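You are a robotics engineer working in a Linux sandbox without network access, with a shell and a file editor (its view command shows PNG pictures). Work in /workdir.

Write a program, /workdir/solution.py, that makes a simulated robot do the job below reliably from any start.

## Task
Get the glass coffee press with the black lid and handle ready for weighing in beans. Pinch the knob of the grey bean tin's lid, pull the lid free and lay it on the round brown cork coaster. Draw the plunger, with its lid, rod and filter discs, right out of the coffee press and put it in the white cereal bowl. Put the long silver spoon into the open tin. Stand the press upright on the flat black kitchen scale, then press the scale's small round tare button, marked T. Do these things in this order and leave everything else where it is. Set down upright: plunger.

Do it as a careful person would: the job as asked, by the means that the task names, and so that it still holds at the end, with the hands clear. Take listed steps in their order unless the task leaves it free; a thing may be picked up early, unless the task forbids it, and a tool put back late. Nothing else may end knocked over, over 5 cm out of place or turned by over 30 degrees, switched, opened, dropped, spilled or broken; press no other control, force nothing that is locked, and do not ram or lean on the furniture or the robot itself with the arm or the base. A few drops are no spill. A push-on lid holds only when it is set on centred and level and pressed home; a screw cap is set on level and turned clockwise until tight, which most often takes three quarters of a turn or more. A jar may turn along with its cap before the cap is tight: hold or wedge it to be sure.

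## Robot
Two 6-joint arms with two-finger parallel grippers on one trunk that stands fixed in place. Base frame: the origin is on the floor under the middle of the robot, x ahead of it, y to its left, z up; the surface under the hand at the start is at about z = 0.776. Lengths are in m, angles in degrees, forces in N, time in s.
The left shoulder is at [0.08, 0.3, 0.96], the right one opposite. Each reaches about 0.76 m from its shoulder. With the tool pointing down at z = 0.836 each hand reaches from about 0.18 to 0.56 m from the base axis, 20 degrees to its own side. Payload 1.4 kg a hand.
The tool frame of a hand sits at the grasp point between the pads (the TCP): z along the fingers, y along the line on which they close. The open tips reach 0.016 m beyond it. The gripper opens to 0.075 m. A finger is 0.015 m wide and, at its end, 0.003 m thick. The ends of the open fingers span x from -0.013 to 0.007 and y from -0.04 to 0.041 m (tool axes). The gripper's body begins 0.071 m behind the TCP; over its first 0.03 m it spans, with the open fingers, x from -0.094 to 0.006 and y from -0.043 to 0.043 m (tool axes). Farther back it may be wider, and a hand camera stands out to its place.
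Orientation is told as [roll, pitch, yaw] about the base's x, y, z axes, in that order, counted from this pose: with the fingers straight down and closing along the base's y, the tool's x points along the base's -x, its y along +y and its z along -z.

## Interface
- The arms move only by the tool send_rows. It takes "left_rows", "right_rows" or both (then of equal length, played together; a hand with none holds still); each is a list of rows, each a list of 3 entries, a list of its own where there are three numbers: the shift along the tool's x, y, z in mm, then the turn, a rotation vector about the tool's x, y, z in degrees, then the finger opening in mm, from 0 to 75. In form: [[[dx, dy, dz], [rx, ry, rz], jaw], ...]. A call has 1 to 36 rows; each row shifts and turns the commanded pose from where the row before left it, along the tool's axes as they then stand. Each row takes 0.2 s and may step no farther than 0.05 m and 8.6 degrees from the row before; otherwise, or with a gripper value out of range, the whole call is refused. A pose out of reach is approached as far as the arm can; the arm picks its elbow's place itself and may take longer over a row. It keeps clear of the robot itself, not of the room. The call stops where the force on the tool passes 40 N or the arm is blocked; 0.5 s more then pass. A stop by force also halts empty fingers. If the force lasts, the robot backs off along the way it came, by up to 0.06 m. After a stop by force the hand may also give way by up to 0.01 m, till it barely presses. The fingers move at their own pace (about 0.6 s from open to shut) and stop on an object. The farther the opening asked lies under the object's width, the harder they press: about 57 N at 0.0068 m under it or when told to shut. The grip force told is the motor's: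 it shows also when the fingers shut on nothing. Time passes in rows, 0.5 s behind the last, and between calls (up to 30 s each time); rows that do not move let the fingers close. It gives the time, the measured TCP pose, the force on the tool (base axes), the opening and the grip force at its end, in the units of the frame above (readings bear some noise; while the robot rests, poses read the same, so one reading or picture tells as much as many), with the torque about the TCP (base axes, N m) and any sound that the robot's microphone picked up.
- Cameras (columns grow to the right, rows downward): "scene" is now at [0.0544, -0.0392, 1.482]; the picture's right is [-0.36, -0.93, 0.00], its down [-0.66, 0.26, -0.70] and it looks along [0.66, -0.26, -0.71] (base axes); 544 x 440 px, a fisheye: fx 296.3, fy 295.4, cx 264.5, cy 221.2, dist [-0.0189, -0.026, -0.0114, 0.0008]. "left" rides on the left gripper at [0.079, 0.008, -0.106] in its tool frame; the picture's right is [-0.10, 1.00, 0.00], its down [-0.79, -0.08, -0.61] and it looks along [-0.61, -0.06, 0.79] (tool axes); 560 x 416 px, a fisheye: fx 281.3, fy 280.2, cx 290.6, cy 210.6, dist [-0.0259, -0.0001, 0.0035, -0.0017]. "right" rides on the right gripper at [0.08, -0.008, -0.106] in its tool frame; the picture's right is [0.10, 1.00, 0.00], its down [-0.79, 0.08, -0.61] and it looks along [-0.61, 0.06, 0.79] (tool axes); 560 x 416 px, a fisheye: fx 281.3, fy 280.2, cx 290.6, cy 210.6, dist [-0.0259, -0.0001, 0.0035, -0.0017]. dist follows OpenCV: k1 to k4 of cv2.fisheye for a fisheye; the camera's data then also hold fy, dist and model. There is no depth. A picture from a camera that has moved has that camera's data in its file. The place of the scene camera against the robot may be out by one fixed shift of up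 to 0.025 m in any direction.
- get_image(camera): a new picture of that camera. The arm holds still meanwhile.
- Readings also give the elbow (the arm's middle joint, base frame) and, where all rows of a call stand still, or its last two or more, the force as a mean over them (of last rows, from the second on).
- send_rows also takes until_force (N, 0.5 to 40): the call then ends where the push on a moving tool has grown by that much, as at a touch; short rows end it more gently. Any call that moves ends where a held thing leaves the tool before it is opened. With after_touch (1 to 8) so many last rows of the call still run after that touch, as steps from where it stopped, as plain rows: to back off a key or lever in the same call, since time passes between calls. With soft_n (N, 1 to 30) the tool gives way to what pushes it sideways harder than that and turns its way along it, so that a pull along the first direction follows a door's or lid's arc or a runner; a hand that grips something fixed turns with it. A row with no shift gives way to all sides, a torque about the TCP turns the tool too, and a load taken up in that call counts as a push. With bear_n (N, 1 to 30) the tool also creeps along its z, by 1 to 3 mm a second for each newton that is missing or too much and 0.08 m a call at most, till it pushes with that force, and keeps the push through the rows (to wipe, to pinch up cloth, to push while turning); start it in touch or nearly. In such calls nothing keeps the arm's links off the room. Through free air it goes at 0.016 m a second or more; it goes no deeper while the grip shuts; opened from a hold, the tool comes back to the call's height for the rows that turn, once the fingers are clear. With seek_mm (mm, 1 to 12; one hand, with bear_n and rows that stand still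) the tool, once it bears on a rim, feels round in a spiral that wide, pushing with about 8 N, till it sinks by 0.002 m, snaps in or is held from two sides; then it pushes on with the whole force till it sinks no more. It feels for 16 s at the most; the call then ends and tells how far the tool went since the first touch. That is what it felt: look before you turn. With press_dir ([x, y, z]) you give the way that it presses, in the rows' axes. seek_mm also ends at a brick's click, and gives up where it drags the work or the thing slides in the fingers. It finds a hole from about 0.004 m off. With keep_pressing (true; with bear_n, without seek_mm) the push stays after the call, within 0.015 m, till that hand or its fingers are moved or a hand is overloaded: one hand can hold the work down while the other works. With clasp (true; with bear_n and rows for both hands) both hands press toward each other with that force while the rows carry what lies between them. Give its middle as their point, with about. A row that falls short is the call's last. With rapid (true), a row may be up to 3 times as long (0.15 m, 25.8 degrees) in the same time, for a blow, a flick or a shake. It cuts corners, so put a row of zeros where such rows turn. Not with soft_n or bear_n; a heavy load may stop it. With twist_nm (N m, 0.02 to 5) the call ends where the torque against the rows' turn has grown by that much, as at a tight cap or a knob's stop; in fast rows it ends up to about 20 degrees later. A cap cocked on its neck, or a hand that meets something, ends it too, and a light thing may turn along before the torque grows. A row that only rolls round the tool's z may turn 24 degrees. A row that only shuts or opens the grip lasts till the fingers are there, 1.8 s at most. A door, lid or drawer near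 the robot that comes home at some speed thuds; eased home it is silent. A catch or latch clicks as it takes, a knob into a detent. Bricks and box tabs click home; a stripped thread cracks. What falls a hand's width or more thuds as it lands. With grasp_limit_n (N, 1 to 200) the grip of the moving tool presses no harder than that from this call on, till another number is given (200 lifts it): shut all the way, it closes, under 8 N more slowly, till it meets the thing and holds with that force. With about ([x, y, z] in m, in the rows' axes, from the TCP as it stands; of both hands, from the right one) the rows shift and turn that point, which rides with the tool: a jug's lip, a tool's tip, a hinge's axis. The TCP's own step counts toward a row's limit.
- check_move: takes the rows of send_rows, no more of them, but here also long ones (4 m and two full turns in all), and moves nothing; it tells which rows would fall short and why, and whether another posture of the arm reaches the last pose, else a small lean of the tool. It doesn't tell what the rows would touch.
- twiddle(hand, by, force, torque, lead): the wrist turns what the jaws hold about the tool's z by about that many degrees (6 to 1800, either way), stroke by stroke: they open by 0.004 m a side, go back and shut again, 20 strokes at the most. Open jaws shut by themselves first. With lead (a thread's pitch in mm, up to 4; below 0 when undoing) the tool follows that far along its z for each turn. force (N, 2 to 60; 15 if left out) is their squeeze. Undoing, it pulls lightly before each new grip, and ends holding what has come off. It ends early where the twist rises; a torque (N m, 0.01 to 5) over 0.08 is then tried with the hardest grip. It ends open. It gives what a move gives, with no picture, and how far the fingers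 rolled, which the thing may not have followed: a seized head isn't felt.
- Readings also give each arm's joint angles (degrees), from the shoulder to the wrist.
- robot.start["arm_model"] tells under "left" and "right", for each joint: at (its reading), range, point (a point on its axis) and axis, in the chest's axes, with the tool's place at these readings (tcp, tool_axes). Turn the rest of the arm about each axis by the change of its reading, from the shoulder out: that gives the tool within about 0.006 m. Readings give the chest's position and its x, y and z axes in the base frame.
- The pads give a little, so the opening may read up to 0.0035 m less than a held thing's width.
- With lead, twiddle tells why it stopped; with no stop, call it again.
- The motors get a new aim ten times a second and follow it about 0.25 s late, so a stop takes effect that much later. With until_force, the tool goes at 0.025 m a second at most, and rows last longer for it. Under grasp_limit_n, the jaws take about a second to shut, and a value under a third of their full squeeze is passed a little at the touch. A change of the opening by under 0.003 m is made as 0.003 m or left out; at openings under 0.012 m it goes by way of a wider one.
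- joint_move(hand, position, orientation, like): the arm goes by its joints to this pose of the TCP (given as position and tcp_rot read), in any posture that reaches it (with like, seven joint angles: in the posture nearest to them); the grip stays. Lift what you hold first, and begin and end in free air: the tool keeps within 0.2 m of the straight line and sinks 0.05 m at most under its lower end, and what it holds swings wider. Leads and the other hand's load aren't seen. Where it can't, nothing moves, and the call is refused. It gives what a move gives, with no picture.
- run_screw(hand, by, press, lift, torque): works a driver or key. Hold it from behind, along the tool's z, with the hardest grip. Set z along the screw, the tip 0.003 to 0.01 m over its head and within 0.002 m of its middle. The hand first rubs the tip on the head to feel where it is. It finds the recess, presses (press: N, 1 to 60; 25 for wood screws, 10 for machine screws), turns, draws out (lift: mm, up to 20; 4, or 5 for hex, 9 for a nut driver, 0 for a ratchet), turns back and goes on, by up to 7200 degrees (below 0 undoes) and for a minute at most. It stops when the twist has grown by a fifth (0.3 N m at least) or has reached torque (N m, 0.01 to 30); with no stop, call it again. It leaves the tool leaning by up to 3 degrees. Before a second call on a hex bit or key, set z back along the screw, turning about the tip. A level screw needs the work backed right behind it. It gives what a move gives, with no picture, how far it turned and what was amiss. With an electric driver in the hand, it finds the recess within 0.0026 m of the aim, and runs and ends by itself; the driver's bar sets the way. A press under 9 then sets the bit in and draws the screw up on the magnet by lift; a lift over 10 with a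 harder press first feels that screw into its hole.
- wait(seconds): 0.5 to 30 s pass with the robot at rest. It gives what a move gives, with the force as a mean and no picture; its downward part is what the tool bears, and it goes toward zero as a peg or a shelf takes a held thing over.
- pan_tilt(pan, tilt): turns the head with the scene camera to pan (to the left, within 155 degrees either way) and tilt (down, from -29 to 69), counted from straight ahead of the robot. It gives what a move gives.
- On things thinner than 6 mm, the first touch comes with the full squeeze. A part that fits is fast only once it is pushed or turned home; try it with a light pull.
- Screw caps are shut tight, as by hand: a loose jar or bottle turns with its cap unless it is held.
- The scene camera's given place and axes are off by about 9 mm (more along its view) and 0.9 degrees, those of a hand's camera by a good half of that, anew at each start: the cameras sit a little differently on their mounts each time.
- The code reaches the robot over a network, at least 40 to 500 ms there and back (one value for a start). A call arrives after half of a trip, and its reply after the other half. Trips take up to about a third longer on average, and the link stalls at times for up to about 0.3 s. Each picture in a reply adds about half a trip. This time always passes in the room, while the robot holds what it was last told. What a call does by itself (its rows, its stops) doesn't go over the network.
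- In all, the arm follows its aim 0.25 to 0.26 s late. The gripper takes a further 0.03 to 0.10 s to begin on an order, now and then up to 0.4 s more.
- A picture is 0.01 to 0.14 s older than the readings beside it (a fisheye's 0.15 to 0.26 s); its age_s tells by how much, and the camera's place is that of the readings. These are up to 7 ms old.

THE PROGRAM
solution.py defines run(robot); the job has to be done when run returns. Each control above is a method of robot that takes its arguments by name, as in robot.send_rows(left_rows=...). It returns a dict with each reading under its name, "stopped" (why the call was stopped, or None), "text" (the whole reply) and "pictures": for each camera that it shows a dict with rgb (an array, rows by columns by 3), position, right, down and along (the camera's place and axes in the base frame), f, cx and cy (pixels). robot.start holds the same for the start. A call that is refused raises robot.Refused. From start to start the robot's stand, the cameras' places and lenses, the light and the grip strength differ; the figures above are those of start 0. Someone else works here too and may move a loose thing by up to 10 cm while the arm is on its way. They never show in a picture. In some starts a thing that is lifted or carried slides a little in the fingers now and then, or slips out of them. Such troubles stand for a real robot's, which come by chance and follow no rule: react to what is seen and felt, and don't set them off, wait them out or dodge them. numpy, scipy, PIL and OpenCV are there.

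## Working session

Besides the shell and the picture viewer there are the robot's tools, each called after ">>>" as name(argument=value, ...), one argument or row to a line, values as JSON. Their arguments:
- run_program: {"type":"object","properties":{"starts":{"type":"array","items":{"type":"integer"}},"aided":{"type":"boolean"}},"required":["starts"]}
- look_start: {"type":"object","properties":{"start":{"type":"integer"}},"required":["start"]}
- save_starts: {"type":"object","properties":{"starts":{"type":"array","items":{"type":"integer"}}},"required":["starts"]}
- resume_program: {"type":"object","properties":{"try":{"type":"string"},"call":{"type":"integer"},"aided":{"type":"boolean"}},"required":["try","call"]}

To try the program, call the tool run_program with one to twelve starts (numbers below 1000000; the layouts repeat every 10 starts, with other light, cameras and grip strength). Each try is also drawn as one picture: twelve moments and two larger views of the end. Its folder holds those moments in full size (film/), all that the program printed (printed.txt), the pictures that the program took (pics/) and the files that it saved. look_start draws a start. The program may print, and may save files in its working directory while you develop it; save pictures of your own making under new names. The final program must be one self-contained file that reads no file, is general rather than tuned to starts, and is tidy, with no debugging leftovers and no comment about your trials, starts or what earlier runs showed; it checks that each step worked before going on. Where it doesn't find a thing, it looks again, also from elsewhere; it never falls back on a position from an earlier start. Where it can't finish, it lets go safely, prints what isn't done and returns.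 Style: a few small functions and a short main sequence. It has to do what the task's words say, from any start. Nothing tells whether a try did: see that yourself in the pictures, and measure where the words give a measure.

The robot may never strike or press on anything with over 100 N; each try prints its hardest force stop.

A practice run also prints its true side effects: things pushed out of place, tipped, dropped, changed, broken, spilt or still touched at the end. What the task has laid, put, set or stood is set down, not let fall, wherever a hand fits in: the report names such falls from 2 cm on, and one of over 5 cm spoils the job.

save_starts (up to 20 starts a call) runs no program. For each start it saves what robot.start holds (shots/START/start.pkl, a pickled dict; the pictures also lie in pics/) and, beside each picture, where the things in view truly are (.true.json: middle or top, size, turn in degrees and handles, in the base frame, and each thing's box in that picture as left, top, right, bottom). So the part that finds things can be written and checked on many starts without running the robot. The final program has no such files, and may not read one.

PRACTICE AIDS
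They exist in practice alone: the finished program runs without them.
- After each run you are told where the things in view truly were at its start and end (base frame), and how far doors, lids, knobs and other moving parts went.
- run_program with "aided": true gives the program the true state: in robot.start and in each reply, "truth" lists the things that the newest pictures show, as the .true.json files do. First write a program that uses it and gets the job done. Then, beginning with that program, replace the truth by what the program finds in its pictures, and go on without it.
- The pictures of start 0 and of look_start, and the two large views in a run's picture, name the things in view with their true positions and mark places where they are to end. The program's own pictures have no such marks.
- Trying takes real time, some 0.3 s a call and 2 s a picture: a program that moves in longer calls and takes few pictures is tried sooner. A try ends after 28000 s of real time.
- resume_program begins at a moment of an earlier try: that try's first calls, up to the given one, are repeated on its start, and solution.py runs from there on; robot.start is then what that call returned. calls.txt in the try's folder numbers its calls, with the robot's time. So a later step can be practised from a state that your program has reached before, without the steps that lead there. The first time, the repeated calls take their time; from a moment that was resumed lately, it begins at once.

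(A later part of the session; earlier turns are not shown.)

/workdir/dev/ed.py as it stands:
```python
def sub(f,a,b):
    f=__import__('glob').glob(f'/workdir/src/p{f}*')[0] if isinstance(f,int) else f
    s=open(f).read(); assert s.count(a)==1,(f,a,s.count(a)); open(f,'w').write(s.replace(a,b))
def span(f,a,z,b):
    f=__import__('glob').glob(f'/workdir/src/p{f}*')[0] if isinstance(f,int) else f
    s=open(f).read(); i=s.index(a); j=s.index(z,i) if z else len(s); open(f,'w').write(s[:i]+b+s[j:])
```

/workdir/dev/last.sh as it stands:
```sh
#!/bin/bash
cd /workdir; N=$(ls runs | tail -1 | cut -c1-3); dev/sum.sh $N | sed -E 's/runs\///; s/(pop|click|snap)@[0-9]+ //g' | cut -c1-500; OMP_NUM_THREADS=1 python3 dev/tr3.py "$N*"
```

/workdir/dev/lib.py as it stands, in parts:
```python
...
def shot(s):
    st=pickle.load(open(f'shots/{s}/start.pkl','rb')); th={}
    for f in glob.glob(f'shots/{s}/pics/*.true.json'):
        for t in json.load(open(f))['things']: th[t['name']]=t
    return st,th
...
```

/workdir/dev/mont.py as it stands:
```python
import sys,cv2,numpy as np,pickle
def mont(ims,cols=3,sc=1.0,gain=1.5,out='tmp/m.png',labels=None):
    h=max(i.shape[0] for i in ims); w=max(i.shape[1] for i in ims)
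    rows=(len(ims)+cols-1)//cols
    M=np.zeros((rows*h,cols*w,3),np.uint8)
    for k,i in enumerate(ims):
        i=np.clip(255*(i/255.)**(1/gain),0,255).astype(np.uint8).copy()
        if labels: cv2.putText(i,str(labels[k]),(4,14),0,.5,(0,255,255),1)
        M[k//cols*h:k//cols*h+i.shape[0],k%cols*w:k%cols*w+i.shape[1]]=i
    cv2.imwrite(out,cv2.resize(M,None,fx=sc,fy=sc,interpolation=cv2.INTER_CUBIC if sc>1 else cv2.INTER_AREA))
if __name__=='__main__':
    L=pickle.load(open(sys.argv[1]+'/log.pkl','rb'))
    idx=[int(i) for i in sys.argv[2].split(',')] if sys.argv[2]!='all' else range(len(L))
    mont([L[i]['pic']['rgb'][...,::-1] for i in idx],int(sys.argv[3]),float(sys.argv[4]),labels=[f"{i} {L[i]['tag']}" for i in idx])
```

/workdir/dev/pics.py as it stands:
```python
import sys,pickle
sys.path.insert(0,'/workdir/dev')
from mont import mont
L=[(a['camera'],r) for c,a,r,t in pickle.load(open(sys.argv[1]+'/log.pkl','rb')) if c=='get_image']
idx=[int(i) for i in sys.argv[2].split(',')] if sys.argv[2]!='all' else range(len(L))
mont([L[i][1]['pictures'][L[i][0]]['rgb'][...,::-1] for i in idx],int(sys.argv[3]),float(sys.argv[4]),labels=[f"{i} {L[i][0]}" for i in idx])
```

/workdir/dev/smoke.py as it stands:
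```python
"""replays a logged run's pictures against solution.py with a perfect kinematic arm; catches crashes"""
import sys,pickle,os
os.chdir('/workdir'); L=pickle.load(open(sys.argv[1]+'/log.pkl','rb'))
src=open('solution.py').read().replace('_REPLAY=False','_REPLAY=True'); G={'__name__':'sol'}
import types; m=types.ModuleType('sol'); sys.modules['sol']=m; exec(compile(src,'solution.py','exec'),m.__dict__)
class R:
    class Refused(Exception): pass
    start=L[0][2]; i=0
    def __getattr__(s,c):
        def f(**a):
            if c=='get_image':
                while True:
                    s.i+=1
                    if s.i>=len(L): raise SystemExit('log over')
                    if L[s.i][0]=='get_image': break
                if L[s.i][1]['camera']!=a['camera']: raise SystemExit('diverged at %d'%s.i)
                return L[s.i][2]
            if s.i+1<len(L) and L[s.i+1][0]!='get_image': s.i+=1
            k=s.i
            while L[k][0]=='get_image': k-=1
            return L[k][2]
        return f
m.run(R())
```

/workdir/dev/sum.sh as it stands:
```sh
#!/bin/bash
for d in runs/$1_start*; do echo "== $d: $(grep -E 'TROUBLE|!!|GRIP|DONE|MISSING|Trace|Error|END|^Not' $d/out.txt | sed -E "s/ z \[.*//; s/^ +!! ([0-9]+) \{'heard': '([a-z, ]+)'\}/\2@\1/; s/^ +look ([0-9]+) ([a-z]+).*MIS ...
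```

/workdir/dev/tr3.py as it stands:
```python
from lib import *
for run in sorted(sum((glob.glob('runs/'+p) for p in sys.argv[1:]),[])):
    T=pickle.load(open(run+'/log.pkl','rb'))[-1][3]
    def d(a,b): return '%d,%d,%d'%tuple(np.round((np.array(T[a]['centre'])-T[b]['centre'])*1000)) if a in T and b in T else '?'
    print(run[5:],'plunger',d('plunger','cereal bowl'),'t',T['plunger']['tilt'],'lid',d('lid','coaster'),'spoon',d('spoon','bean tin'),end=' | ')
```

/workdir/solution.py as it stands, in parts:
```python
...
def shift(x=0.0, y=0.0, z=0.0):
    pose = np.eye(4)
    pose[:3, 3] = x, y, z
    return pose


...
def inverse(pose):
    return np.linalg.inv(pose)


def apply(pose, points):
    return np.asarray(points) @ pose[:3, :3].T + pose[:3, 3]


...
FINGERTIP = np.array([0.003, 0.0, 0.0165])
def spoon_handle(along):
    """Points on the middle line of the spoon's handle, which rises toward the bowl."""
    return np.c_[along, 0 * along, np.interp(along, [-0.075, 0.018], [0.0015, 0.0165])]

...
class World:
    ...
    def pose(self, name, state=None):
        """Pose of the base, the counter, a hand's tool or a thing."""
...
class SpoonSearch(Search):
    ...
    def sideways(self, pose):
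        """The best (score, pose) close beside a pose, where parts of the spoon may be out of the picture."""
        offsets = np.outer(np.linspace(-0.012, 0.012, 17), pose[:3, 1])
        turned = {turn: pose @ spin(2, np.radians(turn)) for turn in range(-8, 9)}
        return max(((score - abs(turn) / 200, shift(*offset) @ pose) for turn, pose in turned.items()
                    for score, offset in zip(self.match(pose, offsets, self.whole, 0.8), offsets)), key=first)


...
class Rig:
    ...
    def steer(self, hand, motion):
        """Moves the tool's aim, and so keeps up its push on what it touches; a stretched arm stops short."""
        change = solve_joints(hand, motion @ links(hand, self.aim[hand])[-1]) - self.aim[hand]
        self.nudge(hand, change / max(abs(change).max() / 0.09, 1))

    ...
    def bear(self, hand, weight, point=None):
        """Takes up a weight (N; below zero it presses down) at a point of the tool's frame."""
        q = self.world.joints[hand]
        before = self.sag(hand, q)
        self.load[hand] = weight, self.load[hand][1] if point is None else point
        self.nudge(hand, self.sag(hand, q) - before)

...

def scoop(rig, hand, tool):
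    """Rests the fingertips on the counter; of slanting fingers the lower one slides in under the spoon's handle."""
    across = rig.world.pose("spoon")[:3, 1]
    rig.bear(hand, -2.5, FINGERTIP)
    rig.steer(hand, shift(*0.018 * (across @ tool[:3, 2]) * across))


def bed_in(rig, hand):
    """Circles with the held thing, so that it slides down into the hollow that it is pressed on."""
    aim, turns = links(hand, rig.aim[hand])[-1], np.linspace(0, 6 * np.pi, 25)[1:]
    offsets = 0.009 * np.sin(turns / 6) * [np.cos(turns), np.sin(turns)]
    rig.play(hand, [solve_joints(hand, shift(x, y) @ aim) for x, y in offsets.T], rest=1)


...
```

```bash
cd /workdir; export OMP_NUM_THREADS=1; python dev/pics.py runs/030_start84 24,25,31,32,38,37 2 1; grep -A3 "GRIP spoon" runs/030_start84/out.txt | cut -c1-150 | tail -32; python - <<'E'
import pickle
L=pickle.load(open('runs/030_start84/log.pkl','rb'))
for i in [*range(95,101),*range(124,131)]:
    r=L[i][2]
    if 'left_position' in r: print(i,r['left_position'],r['left_tcp_rot'],r['left_force'],r['left_width'])
E
```

```text
  look 31 left left:0.80/114 lid:0.56/124(9,6,-3) coaster:0.81/7(7,7,-2) 
  spoon True 0.63 (-2,1,-3 y-1 t0/4)
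--
GRIP spoon left z [ 0.34  0.6  -0.72] cpu 54
    . reach 150 l 305.4 err [ 0 -1  1] 0.2 lag [-0.  -0.7  0.5  0.5  0.5 -0.4] Fz 1.5 w 0.0319 q [17 44 83  9 78 96]
  look 38 left left:0.80/115 lid:0.61/80(9,6,-3) 
  spoon False 0.59 (13,8,-4 y0 t0/14)
--
GRIP spoon left z [-0.    0.64 -0.77] cpu 66
    . reach 168 l 349.4 err [-2 -1  0] 0.4 lag [-0.1 -0.9  1.2 -0.1 -0.6 -0.5] Fz -0.2 w 0.0319 q [ 29  44  75  21 105 106]
  look 44 left left:0.77/114 lid:0.56/106(9,6,-3) 
  spoon False 0.58 (10,11,-4 y0 t0/14)
--
GRIP spoon left z [ 0.34  0.6  -0.72] cpu 77
    . reach 186 l 393.2 err [-1 -1  1] 0.4 lag [ 0.1 -0.8  0.6  0.5  0.6 -0.6] Fz 1.5 w 0.0319 q [17 43 83  8 78 97]
  look 50 left left:0.74/114 lid:0.59/90(9,6,-3) 
  spoon False 0.57 (10,2,-4 y0 t0/14)
--
GRIP spoon left z [ 0.34  0.6  -0.72] cpu 88
    . reach 204 l 436.3 err [-3 -1  2] 0.4 lag [-0.1 -1.3  1.5 -0.1  0.3 -0.4] Fz 1.1 w 0.0319 q [17 42 85  7 78 96]
  look 56 left left:0.83/114 lid:0.58/90(9,5,-3) 
  spoon False 0.51 (10,5,-4 y0 t0/14)
--
GRIP spoon left z [ 0.34  0.6  -0.72] cpu 99
    . reach 222 l 479.2 err [-1 -3  1] 0.4 lag [ 0.  -0.7  0.7  0.1  0.3 -0.2] Fz -0.1 w 0.0319 q [ 18  41  87   5  80 100]
  look 62 left left:0.69/113 lid:0.56/99w0.43(9,5,-4) 
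  spoon False 0.49 (10,8,-4 y4 t0/14)
--
GRIP spoon left z [ 0.34  0.6  -0.72] cpu 110
    . reach 240 l 521.8 err [-1 -2  1] 0.6 lag [-0.1 -0.7  0.3  0.8  0.1 -0.7] Fz 0.3 w 0.0319 q [18 41 87  6 80 99]
  look 68 left left:0.82/114 lid:0.60/93(9,5,-4) 
  spoon False 0.47 (10,11,-4 y4 t0/14)
96 [0.6622, 0.0045, 0.8086] [-40.0, 14.6, 73.3] [-8.0, 2.8, 0.3] 0.0319
97 [0.6611, 0.0057, 0.8047] [-39.2, 14.3, 73.7] [-6.7, 1.4, 3.8] 0.0319
98 [0.6632, 0.0059, 0.8044] [-37.6, 14.3, 73.9] [-10.7, 3.7, 5.8] 0.0319
99 [0.6636, 0.0064, 0.803] [-37.7, 14.1, 74.2] [-4.7, 1.8, 3.5] 0.0
100 [0.6647, 0.0061, 0.8042] [-38.3, 14.2, 73.9] [1.6, -0.2, -0.2] 0.0
125 [0.6617, -0.0018, 0.807] [-41.6, -0.9, 85.5] [-7.3, 3.3, 1.2] 0.0319
126 [0.6603, -0.0004, 0.8024] [-40.7, -1.3, 85.5] [-7.9, 2.6, 4.7] 0.0319
127 [0.662, -0.0009, 0.8026] [-39.4, -1.8, 85.2] [-10.2, 5.9, 5.3] 0.0319
128 [0.6635, -0.0003, 0.7958] [-39.4, -1.8, 85.6] [-4.9, 2.2, 2.4] 0.0
129 [0.6634, -0.0005, 0.7962] [-39.3, -1.8, 85.5] [-11.2, 5.4, 1.0] 0.0
130 [0.6638, -0.0014, 0.7975] [-39.6, -1.7, 85.5] [0.3, 0.6, 0.7] 0.0128
```

View /workdir/tmp/m.png

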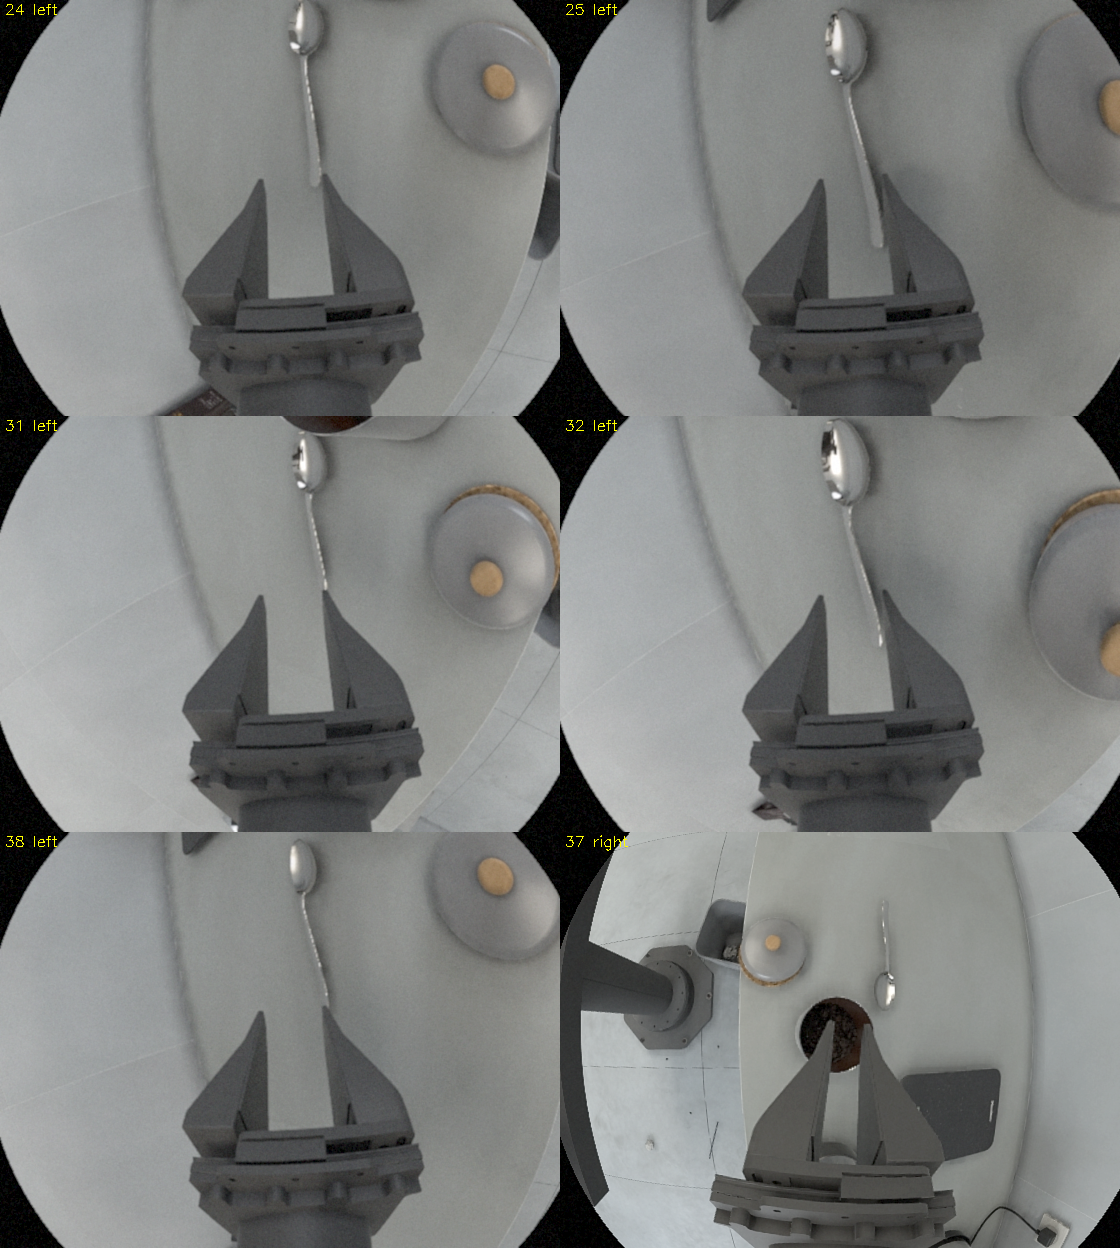

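```bash
cd /workdir/dev; export OMP_NUM_THREADS=1; python - <<'E'
from ed import *
span(6,"def scoop(","def bed_in",'''def scoop(rig, hand):
    """Rests the fingertips on the counter; of slanting fingers the lower one slides in under the spoon's handle."""
    spoon = rig.world.pose("spoon")
    rig.bear(hand, -2.5, FINGERTIP)
    for _ in range(3):
        tool = inverse(spoon) @ rig.world.pose(hand)
        aside = apply(inverse(tool), spoon_handle(-0.02))[0, 1] + 0.02 * tool[2, 1]
        if abs(aside) > 0.003:
            rig.steer(hand, shift(*aside / tool[1, 1] * spoon[:3, 1]))
    rig.steer(hand, shift(z=-0.016 * abs(tool[2, 1])))


''')
sub(6,"scoop(rig, hand, tool)\n    else","scoop(rig, hand)\n    else")
sub(3,"np.linspace(-0.012, 0.012, 17)","np.linspace(-0.024, 0.024, 33)")
E
cd ..; echo "_wrap(Rig,'steer',lambda r,s,h,m:print('    . steer',np.round(m[:3,3]*1000),s.readings[h+'_position'],s.readings[h+'_force']))" >> dev/debug.py
cat src/p*.py dev/debug.py > solution.py; python dev/smoke.py runs/030_start212 | grep -E "Error|Trace|steer|END"; python - <<'E'
import sys; sys.path.insert(0,'dev')
from lib import *
print([s for s in range(120) if 'bean tin' in shot(s)[1] and shot(s)[1]['bean tin']['centre'][1]<0])
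E
```

```text
    . steer [ 39.  -7. -23.] [0.4773, -0.2937, 0.9748] [0.7, -0.3, 4.3]
    . steer [ 17.  -3. -10.] [0.4765, -0.293, 0.9749] [3.0, 0.8, 4.8]
    . steer [ 0.  0. -3.] [0.5691, 0.2509, 0.7916] [-6.1, 0.2, 3.6]
END cpu 32
[5, 9, 11, 27, 34, 45, 54, 66, 84, 94, 95]
```

>>> run_program(
  starts=[84,215,5,9,11,34,45,222],
  aided=true,
)

```text
start 84: the program ran to its end; ended at 305 s after 169 calls; force stops 0; side effects: none; picture: runs/031_start84/film.png
truly, at the start (base frame, m): bean tin middle [0.594, -0.144, 0.828], turned -90.0 degrees; plunger middle [0.595, -0.364, 0.906], turned -90.0 degrees; cereal bowl middle [0.626, -0.544, 0.817], turned -90.0 degrees; spoon middle [0.674, -0.014, 0.792], turned -90.0 degrees; coffee press middle [0.595, -0.391, 0.869], turned -90.0 degrees; kitchen scale pan top [0.833, -0.294, 0.801], turned -90.0 degrees; lid middle [0.594, -0.144, 0.881], turned -90.0 degrees; coaster middle [0.509, -0.025, 0.786], turned -90.0 degrees; clear plastic bag middle [0.692, 0.385, 0.783], its own corners [[0.544, 0.528, 0.785], [0.585, 0.206, 0.784], [0.841, 0.238, 0.785], [0.8, 0.56, 0.785]], 100% lying open; saucer middle [0.623, 0.651, 0.793], turned -10.0 degrees; kitchen scale middle [0.815, -0.294, 0.792], turned -90.0 degrees
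truly, at the end (base frame, m): bean tin middle [0.594, -0.144, 0.828], turned -90.0 degrees; plunger middle [0.626, -0.545, 0.899], turned -99.0 degrees; cereal bowl middle [0.625, -0.544, 0.817], turned -90.0 degrees; spoon middle [0.599, -0.116, 0.859], turned -113.0 degrees; coffee press middle [0.823, -0.322, 0.887], turned -101.0 degrees; kitchen scale pan top [0.833, -0.294, 0.801], turned -90.0 degrees; kitchen scale tare button middle [0.729, -0.349, 0.802], slid to -0.0 (shut 0.0, open 0.002)
truly, parts that move: kitchen scale tare button slides from 0 (shut) to 2 (open) mm: -0 at the start, -0 to 1.9 on the way, -0 at the end; kettle switch turns from 0 (shut) to 14 (open) degrees: 0 at the start, 0 to 0 on the way, 0 at the end; kettle lid turns from 0 (shut) to 82 (open) degrees: -0 at the start, -0 to -0 on the way, -0 at the end; top cutlery unit drawer slides from 0 (shut) to 437 (open) mm: 0 at the start, 0 to 0 on the way, 0 at the end; second cutlery unit drawer slides from 0 (shut) to 437 (open) mm: 0 at the start, 0 to 0 on the way, 0 at the end

start 215: the program ran to its end; ended at 340 s after 168 calls; force stops 0; side effects: none; picture: runs/031_start215/film.png
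truly, at the start (base frame, m): bean tin middle [0.591, -0.162, 0.826], turned -91.0 degrees; plunger middle [0.586, -0.382, 0.904], turned -91.0 degrees; cereal bowl middle [0.612, -0.563, 0.815], turned -91.0 degrees; spoon middle [0.674, -0.034, 0.79], turned -91.0 degrees; coffee press middle [0.585, -0.409, 0.868], turned -91.0 degrees; kitchen scale pan top [0.825, -0.317, 0.799], turned -91.0 degrees; lid middle [0.591, -0.162, 0.879], turned -91.0 degrees; coaster middle [0.508, -0.04, 0.784], turned -91.0 degrees; clear plastic bag middle [0.702, 0.365, 0.782], its own corners [[0.558, 0.511, 0.783], [0.591, 0.188, 0.782], [0.847, 0.214, 0.784], [0.815, 0.537, 0.783]], 100% lying open; saucer middle [0.64, 0.632, 0.792], turned -11.0 degrees; kitchen scale middle [0.807, -0.317, 0.79], turned -91.0 degrees
truly, at the end (base frame, m): bean tin middle [0.592, -0.159, 0.826], turned -89.0 degrees; plunger middle [0.612, -0.564, 0.898], turned -110.0 degrees; cereal bowl middle [0.612, -0.563, 0.815], turned -91.0 degrees; spoon middle [0.592, -0.13, 0.858], turned -100.0 degrees; coffee press middle [0.803, -0.342, 0.886], turned -101.0 degrees; kitchen scale pan top [0.825, -0.317, 0.799], turned -91.0 degrees; kitchen scale tare button middle [0.72, -0.37, 0.8], slid to -0.0 (shut 0.0, open 0.002)
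truly, parts that move: kitchen scale tare button slides from 0 (shut) to 2 (open) mm: -0 at the start, -0 to 1.2 on the way, -0 at the end; kettle switch turns from 0 (shut) to 14 (open) degrees: 0 at the start, 0 to 0 on the way, 0 at the end; kettle lid turns from 0 (shut) to 82 (open) degrees: -0 at the start, -0 to -0 on the way, -0 at the end; top cutlery unit drawer slides from 0 (shut) to 437 (open) mm: 0 at the start, 0 to 0 on the way, 0 at the end; second cutlery unit drawer slides from 0 (shut) to 437 (open) mm: 0 at the start, 0 to 0 on the way, 0 at the end

start 5: the program ran to its end; ended at 293 s after 172 calls; force stops 0; side effects: none; picture: runs/031_start5/film.png
truly, at the start (base frame, m): bean tin middle [0.591, -0.162, 0.827], turned -91.0 degrees; plunger middle [0.586, -0.382, 0.905], turned -91.0 degrees; cereal bowl middle [0.612, -0.563, 0.816], turned -91.0 degrees; spoon middle [0.674, -0.034, 0.791], turned -91.0 degrees; coffee press middle [0.585, -0.409, 0.869], turned -91.0 degrees; kitchen scale pan top [0.825, -0.317, 0.8], turned -91.0 degrees; lid middle [0.591, -0.162, 0.88], turned -91.0 degrees; coaster middle [0.508, -0.04, 0.785], turned -91.0 degrees; clear plastic bag middle [0.702, 0.365, 0.783], its own corners [[0.558, 0.511, 0.784], [0.591, 0.188, 0.783], [0.847, 0.214, 0.785], [0.815, 0.537, 0.784]], 100% lying open; kitchen scale middle [0.807, -0.317, 0.791], turned -91.0 degrees; saucer middle [0.64, 0.632, 0.793], turned -11.0 degrees
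truly, at the end (base frame, m): bean tin middle [0.591, -0.162, 0.827], turned -90.0 degrees; plunger middle [0.612, -0.564, 0.899], turned -109.0 degrees; cereal bowl middle [0.612, -0.563, 0.816], turned -90.0 degrees; spoon middle [0.591, -0.133, 0.858], turned -103.0 degrees; coffee press middle [0.805, -0.345, 0.887], turned -102.0 degrees; kitchen scale pan top [0.825, -0.317, 0.8], turned -91.0 degrees; kitchen scale tare button middle [0.72, -0.37, 0.801], slid to -0.0 (shut 0.0, open 0.002)
truly, parts that move: kitchen scale tare button slides from 0 (shut) to 2 (open) mm: -0 at the start, -0 to 2 on the way, -0 at the end; kettle switch turns from 0 (shut) to 14 (open) degrees: 0 at the start, 0 to 0 on the way, 0 at the end; kettle lid turns from 0 (shut) to 82 (open) degrees: -0 at the start, -0 to -0 on the way, -0 at the end; top cutlery unit drawer slides from 0 (shut) to 437 (open) mm: 0 at the start, 0 to 0 on the way, 0 at the end; second cutlery unit drawer slides from 0 (shut) to 437 (open) mm: 0 at the start, 0 to 0 on the way, 0 at the end

start 9: the program ran to its end; ended at 545 s after 244 calls; force stops 0; side effects: none; picture: runs/031_start9/film.png
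truly, at the start (base frame, m): bean tin middle [0.569, -0.204, 0.827], turned -97.0 degrees; plunger middle [0.543, -0.422, 0.905], turned -97.0 degrees; cereal bowl middle [0.551, -0.605, 0.816], turned -97.0 degrees; spoon middle [0.664, -0.084, 0.791], turned -97.0 degrees; coffee press middle [0.54, -0.449, 0.868], turned -97.0 degrees; kitchen scale pan top [0.788, -0.381, 0.8], turned -97.0 degrees; lid middle [0.569, -0.204, 0.88], turned -97.0 degrees; coaster middle [0.499, -0.075, 0.785], turned -97.0 degrees; clear plastic bag middle [0.731, 0.31, 0.782], its own corners [[0.602, 0.469, 0.784], [0.603, 0.145, 0.783], [0.861, 0.145, 0.784], [0.86, 0.47, 0.784]], 100% lying open; kitchen scale middle [0.77, -0.379, 0.791], turned -97.0 degrees; saucer middle [0.695, 0.582, 0.792], turned -17.0 degrees
truly, at the end (base frame, m): bean tin middle [0.57, -0.204, 0.827], turned -97.0 degrees; plunger middle [0.552, -0.607, 0.898], turned -121.0 degrees; cereal bowl middle [0.55, -0.606, 0.816], turned -95.0 degrees; spoon middle [0.674, -0.184, 0.791], turned -107.0 degrees; coffee press middle [0.54, -0.449, 0.868], turned -97.0 degrees; kitchen scale pan top [0.788, -0.381, 0.8], turned -97.0 degrees; kitchen scale tare button middle [0.678, -0.424, 0.801], slid to -0.0 (shut 0.0, open 0.002)
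truly, parts that move: kitchen scale tare button slides from 0 (shut) to 2 (open) mm: -0 at the start, -0 to -0 on the way, -0 at the end; kettle switch turns from 0 (shut) to 14 (open) degrees: 0 at the start, 0 to 0 on the way, 0 at the end; kettle lid turns from 0 (shut) to 82 (open) degrees: -0 at the start, -0 to -0 on the way, -0 at the end; top cutlery unit drawer slides from 0 (shut) to 437 (open) mm: 0 at the start, 0 to 0 on the way, 0 at the end; coffee stock cupboard door turns from 0 (shut) to 90 (open) degrees: 0 at the start, 0 to 0 on the way, 0 at the end

start 11: the program ran to its end; ended at 718 s after 318 calls; force stops 1, the hardest at 40 N; side effects: none; picture: runs/031_start11/film.png
truly, at the start (base frame, m): bean tin middle [0.584, -0.191, 0.826], turned -95.0 degrees; plunger middle [0.565, -0.41, 0.905], turned -95.0 degrees; cereal bowl middle [0.58, -0.592, 0.815], turned -95.0 degrees; spoon middle [0.675, -0.068, 0.79], turned -95.0 degrees; coffee press middle [0.563, -0.437, 0.868], turned -95.0 degrees; kitchen scale pan top [0.808, -0.361, 0.799], turned -95.0 degrees; lid middle [0.584, -0.191, 0.879], turned -95.0 degrees; coaster middle [0.509, -0.064, 0.784], turned -95.0 degrees; clear plastic bag middle [0.728, 0.328, 0.782], its own corners [[0.593, 0.483, 0.784], [0.605, 0.159, 0.783], [0.863, 0.168, 0.784], [0.851, 0.493, 0.783]], 100% lying open; kitchen scale middle [0.79, -0.359, 0.79], turned -95.0 degrees; saucer middle [0.682, 0.599, 0.792], turned -15.0 degrees
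truly, at the end (base frame, m): bean tin middle [0.584, -0.191, 0.826], turned -95.0 degrees; plunger middle [0.581, -0.593, 0.898], turned -120.0 degrees; cereal bowl middle [0.581, -0.593, 0.815], turned -95.0 degrees; spoon middle [0.683, -0.072, 0.79], turned -119.0 degrees; coffee press middle [0.563, -0.437, 0.868], turned -95.0 degrees; kitchen scale pan top [0.808, -0.361, 0.799], turned -95.0 degrees
truly, parts that move: kitchen scale tare button slides from 0 (shut) to 2 (open) mm: -0 at the start, -0 to -0 on the way, -0 at the end; kettle switch turns from 0 (shut) to 14 (open) degrees: 0 at the start, 0 to 0 on the way, 0 at the end; kettle lid turns from 0 (shut) to 82 (open) degrees: -0 at the start, -0 to -0 on the way, -0 at the end; top cutlery unit drawer slides from 0 (shut) to 437 (open) mm: 0 at the start, 0 to 0 on the way, 0 at the end

start 34: the program ran to its end; ended at 294 s after 171 calls; force stops 0; side effects: none; picture: runs/031_start34/film.png
truly, at the start (base frame, m): bean tin middle [0.594, -0.144, 0.827], turned -90.0 degrees; plunger middle [0.595, -0.364, 0.905], turned -90.0 degrees; cereal bowl middle [0.626, -0.544, 0.816], turned -90.0 degrees; spoon middle [0.674, -0.014, 0.79], turned -90.0 degrees; coffee press middle [0.595, -0.391, 0.868], turned -90.0 degrees; kitchen scale pan top [0.833, -0.294, 0.8], turned -90.0 degrees; lid middle [0.594, -0.144, 0.88], turned -90.0 degrees; coaster middle [0.509, -0.025, 0.785], turned -90.0 degrees; clear plastic bag middle [0.692, 0.385, 0.782], its own corners [[0.544, 0.528, 0.784], [0.585, 0.206, 0.783], [0.841, 0.238, 0.784], [0.8, 0.56, 0.784]], 100% lying open; kitchen scale middle [0.815, -0.294, 0.791], turned -90.0 degrees; saucer middle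 [0.623, 0.651, 0.792], turned -10.0 degrees
truly, at the end (base frame, m): bean tin middle [0.594, -0.144, 0.827], turned -88.0 degrees; plunger middle [0.626, -0.545, 0.898], turned -99.0 degrees; cereal bowl middle [0.626, -0.544, 0.816], turned -90.0 degrees; spoon middle [0.593, -0.114, 0.858], turned -108.0 degrees; coffee press middle [0.823, -0.324, 0.886], turned -101.0 degrees; kitchen scale pan top [0.833, -0.294, 0.8], turned -90.0 degrees; kitchen scale tare button middle [0.729, -0.349, 0.801], slid to -0.0 (shut 0.0, open 0.002)
truly, parts that move: kitchen scale tare button slides from 0 (shut) to 2 (open) mm: -0 at the start, -0 to 2 on the way, -0 at the end; kettle switch turns from 0 (shut) to 14 (open) degrees: 0 at the start, 0 to 0 on the way, 0 at the end; kettle lid turns from 0 (shut) to 82 (open) degrees: -0 at the start, -0 to -0 on the way, -0 at the end; top cutlery unit drawer slides from 0 (shut) to 437 (open) mm: 0 at the start, 0 to 0 on the way, 0 at the end; second cutlery unit drawer slides from 0 (shut) to 437 (open) mm: 0 at the start, 0 to 0 on the way, 0 at the end

start 45: the program ran to its end; ended at 291 s after 170 calls; force stops 0; side effects: none; picture: runs/031_start45/film.png
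truly, at the start (base frame, m): bean tin middle [0.591, -0.162, 0.826], turned -91.0 degrees; plunger middle [0.586, -0.382, 0.904], turned -91.0 degrees; cereal bowl middle [0.612, -0.563, 0.815], turned -91.0 degrees; spoon middle [0.674, -0.034, 0.79], turned -91.0 degrees; coffee press middle [0.585, -0.409, 0.868], turned -91.0 degrees; kitchen scale pan top [0.825, -0.317, 0.799], turned -91.0 degrees; lid middle [0.591, -0.162, 0.879], turned -91.0 degrees; coaster middle [0.508, -0.04, 0.784], turned -91.0 degrees; clear plastic bag middle [0.702, 0.365, 0.782], its own corners [[0.558, 0.511, 0.783], [0.591, 0.188, 0.782], [0.847, 0.214, 0.784], [0.815, 0.537, 0.783]], 100% lying open; saucer middle [0.64, 0.632, 0.792], turned -11.0 degrees; kitchen scale middle [0.807, -0.317, 0.79], turned -91.0 degrees
truly, at the end (base frame, m): bean tin middle [0.591, -0.162, 0.826], turned -91.0 degrees; plunger middle [0.612, -0.564, 0.898], turned -109.0 degrees; cereal bowl middle [0.612, -0.563, 0.815], turned -91.0 degrees; spoon middle [0.612, -0.143, 0.857], turned -134.0 degrees; coffee press middle [0.804, -0.346, 0.886], turned -102.0 degrees; kitchen scale pan top [0.825, -0.317, 0.799], turned -91.0 degrees; kitchen scale tare button middle [0.72, -0.37, 0.8], slid to -0.0 (shut 0.0, open 0.002)
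truly, parts that move: kitchen scale tare button slides from 0 (shut) to 2 (open) mm: -0 at the start, -0 to 2 on the way, -0 at the end; kettle switch turns from 0 (shut) to 14 (open) degrees: 0 at the start, 0 to 0 on the way, 0 at the end; kettle lid turns from 0 (shut) to 82 (open) degrees: -0 at the start, -0 to -0 on the way, -0 at the end; top cutlery unit drawer slides from 0 (shut) to 437 (open) mm: 0 at the start, 0 to 0 on the way, 0 at the end; second cutlery unit drawer slides from 0 (shut) to 437 (open) mm: 0 at the start, 0 to 0 on the way, 0 at the end

start 222: the program ran to its end; ended at 292 s after 172 calls; force stops 0; side effects: none; picture: runs/031_start222/film.png
truly, at the start (base frame, m): bean tin middle [0.474, 0.108, 0.82], turned -94.0 degrees; plunger middle [0.457, -0.111, 0.899], turned -94.0 degrees; cereal bowl middle [0.474, -0.293, 0.809], turned -94.0 degrees; spoon middle [0.564, 0.232, 0.784], turned -94.0 degrees; coffee press middle [0.455, -0.138, 0.862], turned -94.0 degrees; kitchen scale pan top [0.7, -0.059, 0.793], turned -94.0 degrees; kitchen scale tare button middle [0.592, -0.106, 0.794], slid to -0.0 (shut 0.0, open 0.002); coaster middle [0.399, 0.234, 0.778], turned -94.0 degrees; lid middle [0.474, 0.108, 0.873], turned -94.0 degrees; mug middle [0.455, -0.542, 0.823], turned -154.0 degrees; top cutlery unit drawer middle [0.532, -0.441, 0.656], slid to 0.0 (shut 0.0, open 0.437); kettle middle [0.666, -0.471, 0.889], turned -114.0 degrees; kettle base middle [0.679, -0.442, 0.787], turned -114.0 degrees; kettle lid middle [0.678, -0.445, 0.99], turned to -0.0 degrees (shut 0.0, open 82.0); kitchen scale middle [0.682, -0.058, 0.784], turned -94.0 degrees; second cutlery unit drawer middle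 [0.532, -0.441, 0.527], slid to 0.0 (shut 0.0, open 0.437)
truly, at the end (base frame, m): bean tin middle [0.475, 0.112, 0.82], turned -94.0 degrees; plunger middle [0.474, -0.293, 0.892], turned -117.0 degrees; cereal bowl middle [0.474, -0.293, 0.809], turned -94.0 degrees; spoon middle [0.5, 0.094, 0.853], turned 147.0 degrees; coffee press middle [0.707, -0.086, 0.88], turned -86.0 degrees; mug middle [0.455, -0.542, 0.823], turned -154.0 degrees; mug middle [0.381, -0.725, 0.823], turned -94.0 degrees; microwave door middle [0.467, -0.823, 0.916], turned to 0.0 degrees (shut 0.0, open 100.0); kettle switch middle [0.568, -0.453, 0.813], turned to 0.0 degrees (shut 0.0, open 14.0); lid middle [0.401, 0.235, 0.803], turned -74.0 degrees
truly, parts that move: kitchen scale tare button slides from 0 (shut) to 2 (open) mm: -0 at the start, -0 to 2 on the way, -0 at the end; top cutlery unit drawer slides from 0 (shut) to 437 (open) mm: 0 at the start, 0 to 0 on the way, 0 at the end; kettle lid turns from 0 (shut) to 82 (open) degrees: -0 at the start, -0 to -0 on the way, -0 at the end; second cutlery unit drawer slides from 0 (shut) to 437 (open) mm: 0 at the start, 0 to 0 on the way, 0 at the end; microwave door turns from 0 (shut) to 100 (open) degrees: 0 at the start, 0 to 0 on the way, 0 at the end; kettle switch turns from 0 (shut) to 14 (open) degrees: 0 at the start, 0 to 0 on the way, 0 at the end
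```

```bash
cd /workdir; dev/last.sh; for d in runs/031*; do echo $d; awk '/GRIP spoon/{f=1} f' $d/out.txt | grep -m1 -A7 " bear " | cut -c1-130; done
```

```text
== 031_start11: r [lid] r [plunger] l !!100 T: stopped in row 1 (left hand): the force on the tool passed its limit at 40 N (the readings are from after the stop) l T: the spoon isn't where it was l T: the spoon isn't where it was l T: the spoon isn't where it was l T: the spoon isn't where it was T: can't find the spoon l T: the spoon isn't where it was l T: the spoon isn't where it was Not done (the spoon isn't where it was): putting the spoon in the tin; standing the press on the scale; tarin
== 031_start215: r [lid] r [plunger] l [spoon] r [press] [tare] END cpu 33 
== 031_start222: l miss1left T: the tin isn't where it was l [lid] r [plunger] l [spoon] r [press] [tare] END cpu 38 
== 031_start34: r [lid] r [plunger] l [spoon] r [press] [tare] END cpu 35 
== 031_start45: r [lid] r [plunger] l [spoon] r [press] [tare] END cpu 34 
== 031_start5: r [lid] r [plunger] l [spoon] r [press] [tare] END cpu 34 
== 031_start84: r [lid] r [plunger] l [spoon] r [press] [tare] END cpu 35 
== 031_start9: r [lid] r [plunger] l T: the spoon isn't where it was r T: this grip doesn't reach the spoon r T: the fingers missed the spoon T: can't find the spoon T: no arm reaches both the spoon and the tin Not done (no arm reaches both the spoon and the tin): putting the spoon in the tin; standing the press on the scale; tar END cpu 136 
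031_start11 plunger 0,0,83 t 1 lid 1,2,25 spoon 99,119,-36 | 031_start215 plunger 0,-1,83 t 1 lid 2,3,25 spoon 0,29,32 | 031_start222 plunger 0,0,83 t 0 lid 1,2,25 spoon 25,-18,33 | 031_start34 plunger 0,-1,82 t 1 lid 1,4,24 spoon -1,30,31 | 031_start45 plunger 0,-1,83 t 1 lid 1,2,25 spoon 21,19,31 | 031_start5 plunger 0,-1,83 t 1 lid 2,1,25 spoon 0,29,31 | 031_start84 plunger 1,-1,82 t 1 lid 3,2,25 spoon 5,28,31 | 031_start9 plunger 2,-1,82 t 2 lid 2,0,25 spoon 104,20,-36 | runs/031_start11
    . bear 97 l 175.9 -2.5 lag [ 0.1 -2.5 -0.7 -2.8 -0.4  0.5] Fz 4.7 w 0.032 q [ 28  73  52   5  97 102]
    . steer [ 5. -0.  0.] [0.6744, -0.0461, 0.8037] [-9.8, 5.5, 7.6]
    . steer [  0.   0. -12.] [0.6782, -0.0477, 0.8029] [-11.4, 5.9, 9.0]
    !! 100 {'stopped': 'stopped in row 1 (left hand): the force on the tool passed its limit at 40 N (the readings are from after 
TROUBLE stopped in row 1 (left hand): the force on the tool passed its limit at 40 N (the readings are from after the stop); the c
  look 26 scene lid:0.70/134(10,2,-1) plunger:0.75/100(12,-5,-1) press:0.82/203(11,-3,-1 y0) scale:0.77/105(14,-2,-1 y0) tin:0.72/
  look 27 right right:0.46/106 plunger:0.80/68(12,-5,-1) press:0.79/149(11,-3,-1 y0) scale:0.61/74(14,-1,-1 y0) tin:0.65/54(11,0,-
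    search [(0.48, [0.65, -0.26]), (0.45, [0.7, -0.31]), (0.43, [0.89, -0.76])]
runs/031_start215
    . bear 97 l 207.0 -2.5 lag [ 0.1 -2.2 -0.9 -2.6 -0.2  0.5] Fz 4.6 w 0.0324 q [ 26  69  50  17  96 108]
    . steer [  0.   0. -10.] [0.6658, -0.0263, 0.8164] [-8.7, 3.9, 7.8]
    . set_jaw 99 l 210.1 0 lag [ 0.  -2.5 -1.1 -2.5 -0.4  0.4] Fz 5.8 w 0.0016 q [ 26  70  50  15  96 108]
    . bear 100 l 211.7 0.3 lag [ 0.  -1.2  0.1 -0.4 -0.1 -0.1] Fz 1.9 w 0.0016 q [ 26  70  51  15  96 108]
    . move 101 l 214.2 err [ -2   1 -10] 0.8 lag [-0.1  1.3  1.2 -0.7 -0.2 -0.3] Fz -2.2 w 0.0016 q [ 26  67  49  20  96 107]
    . set_jaw 102 l 215.8 0 lag [-0.1  1.3  1.2 -0.7 -0.2 -0.3] Fz -2.6 w 0.0016 q [ 26  67  49  20  96 107]
  look 26 left  
      route room 114/115 obst 17 up 0.09 0.00 cpu 0.1
runs/031_start222
    . bear 102 l 181.8 -2.5 lag [-0.1 -1.5 -0.3  0.4 -0.6  0.3] Fz 3.7 w 0.0325 q [ 0 57 64 52 88 86]
    . steer [ 0.  0. -3.] [0.5651, 0.2475, 0.7902] [-3.8, 0.5, 5.1]
    . set_jaw 104 l 184.3 0 lag [-0.1 -1.6 -0.4  1.6 -0.5  0.1] Fz 4.0 w 0.0077 q [ 0 57 64 53 88 85]
    . bear 105 l 185.3 0.3 lag [-0.1 -0.5  0.1  0.5  0.1  0.1] Fz 0.3 w 0.0077 q [ 0 57 64 52 88 85]
    . move 106 l 187.5 err [-2  0 -4] 0.5 lag [-0.1  0.9  0.9 -0.7 -0.   0.1] Fz -2.4 w 0.0077 q [ 0 55 61 59 88 85]
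    . set_jaw 107 l 188.9 0 lag [-0.1  0.9  0.9 -0.7 -0.   0.1] Fz -2.4 w 0.0077 q [ 0 55 61 59 88 85]
  look 27 left lid:0.81/56(7,-2,0) coaster:0.93/27(6,-1,-1) 
      route room 153/153 obst 28 up 0.07 0.04 cpu 0.1
runs/031_start34
    . bear 100 l 181.7 -2.5 lag [ 0.1 -2.2 -1.4 -1.3 -0.6  0.3] Fz 4.7 w 0.0321 q [ 21  76  34  35  90 105]
    . steer [ 0.  0. -9.] [0.674, 0.0201, 0.8019] [-7.2, 2.1, 8.0]
    . set_jaw 102 l 184.2 0 lag [ 0.1 -2.5 -0.9 -1.9 -0.6  0.5] Fz 4.4 w 0.0018 q [ 21  77  34  33  90 105]
    . bear 103 l 185.3 0.3 lag [ 0.1 -1.  -0.5  0.4 -0.2  0.1] Fz 1.6 w 0.0018 q [ 21  77  34  33  90 105]
    . move 104 l 187.5 err [-1  1 -8] 0.9 lag [ 0.   1.9 -0.6  0.6 -0.2  0. ] Fz -1.7 w 0.0018 q [ 21  77  29  41  90 105]
    . set_jaw 105 l 188.8 0 lag [ 0.   2.  -0.8  0.7 -0.2  0. ] Fz -2.5 w 0.0018 q [ 21  77  29  41  90 105]
  look 26 left  
      route room 77/77 obst 14 up 0.09 0.04 cpu 0.1
runs/031_start45
    . bear 98 l 176.5 -2.5 lag [ 0.2 -1.9 -0.3 -2.5  0.1  0.4] Fz 3.9 w 0.032 q [ 27  64  62   9  98 106]
    . steer [14. -1.  0.] [0.6519, -0.0193, 0.8164] [-9.6, 4.2, 6.7]
    . steer [12. -1.  0.] [0.6578, -0.0202, 0.8159] [-16.6, 7.6, 9.9]
    . steer [ 6. -0.  0.] [0.6633, -0.0212, 0.8167] [-10.4, 4.5, 7.1]
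    . steer [ 0.  0. -9.] [0.6664, -0.0216, 0.8163] [-10.2, 5.2, 9.6]
    . set_jaw 103 l 183.5 0 lag [ 0.1 -2.1 -1.5 -1.5 -0.5  0.7] Fz 4.7 w 0.0016 q [ 26  71  47  16  96 106]
    . bear 104 l 184.9 0.3 lag [ 0.1 -0.9 -0.2  0.4 -0.2  0.1] Fz 1.5 w 0.0016 q [ 26  71  48  15  96 106]
    . move 105 l 187.1 err [-1  0 -6] 0.9 lag [ 0.   1.7 -0.6  0.7  0.2 -0.3] Fz -2.0 w 0.0016 q [ 26  69  44  22  97 106]
runs/031_start5
    . bear 97 l 177.5 -2.5 lag [ 0.1 -2.1 -0.6 -2.8 -0.2  0.6] Fz 4.7 w 0.0314 q [ 26  65  61   8  98 107]
    . steer [ 7. -0.  0.] [0.6602, -0.0183, 0.8177] [-9.1, 3.1, 7.8]
    . steer [ 6. -0.  0.] [0.6612, -0.0183, 0.8173] [-12.2, 5.7, 6.7]
    . steer [ 5. -0.  0.] [0.6646, -0.019, 0.8169] [-10.4, 5.4, 7.7]
    . steer [  0.   0. -10.] [0.6668, -0.0196, 0.8163] [-14.7, 6.5, 10.0]
    . set_jaw 102 l 183.9 0 lag [ 0.2 -2.8 -0.5 -1.6 -0.4  0.6] Fz 6.1 w 0.0019 q [ 26  70  52  13  98 107]
    . bear 103 l 185.3 0.3 lag [ 0.2 -1.  -0.1  0.5 -0.2  0. ] Fz 1.5 w 0.0019 q [ 26  70  51  12  98 106]
    . move 104 l 187.4 err [ -3   2 -10] 1.2 lag [ 0.   1.2  1.1 -0.1 -0.  -0.3] Fz -2.6 w 0.0019 q [ 26  67  51  17  98 106]
runs/031_start84
    . bear 97 l 185.1 -2.5 lag [-0.2 -1.7 -0.7 -1.8 -0.7  0. ] Fz 3.0 w 0.0323 q [ 21  69  52  19  82 105]
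    . steer [11.  0.  0.] [0.66, 0.0054, 0.8046] [-15.9, 7.0, 6.2]
    . steer [9. 0. 0.] [0.6645, 0.0054, 0.8046] [-9.5, 3.7, 5.2]
    . steer [4. 0. 0.] [0.6684, 0.0049, 0.8048] [-8.8, 3.9, 5.4]
    . steer [ 0.  0. -8.] [0.669, 0.0047, 0.8043] [-10.3, 5.4, 7.8]
    . set_jaw 102 l 192.6 0 lag [-0.1 -1.9 -1.1 -1.5 -0.8  0.2] Fz 4.5 w 0.0017 q [ 20  77  37  26  82 104]
    . bear 103 l 193.8 0.3 lag [-0.1 -0.7 -0.2  0.7 -0.1 -0.2] Fz 2.5 w 0.0017 q [ 20  77  37  26  82 104]
    . move 104 l 196.1 err [-1  1 -7] 0.5 lag [-0.1  1.3  0.8 -0.6 -0.4 -0.2] Fz -3.4 w 0.0017 q [ 20  74  35  31  82 104]
runs/031_start9
    . bear 134 r 270.3 -2.5 lag [ 0.7 -1.4 -0.6 -1.1  2.2 -0.4] Fz 3.4 w 0.0313 q [ 27  61  65  19 120 -64]
    . steer [ 6. -0.  0.] [0.6313, -0.1429, 0.8141] [-8.4, -2.5, 6.5]
    . steer [ 5. -0.  0.] [0.6323, -0.1429, 0.8141] [-10.2, -2.6, 6.5]
    . steer [ 4. -0.  0.] [0.6343, -0.1426, 0.8139] [-10.8, -1.5, 6.0]
    . steer [  0.   0. -10.] [0.634, -0.1426, 0.813] [-13.2, -2.7, 9.1]
    . set_jaw 139 r 276.8 0 lag [ 0.3 -2.1  0.2  0.1  1.   0.1] Fz 5.4 w 0.0 q [ 26  65  59  22 119 -64]
    . set_jaw 141 r 279.7 12.5 lag [ 0.  -0.1 -0.2 -1.4  0.9 -0.1] Fz -0.1 w 0.0129 q [ 26  65  59  21 119 -64]
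    . set_jaw 142 r 281.1 16 lag [-0.  -0.3  0.1 -2.   0.9 -0.3] Fz -0.5 w 0.0159 q [ 26  65  59  20 119 -65]
```

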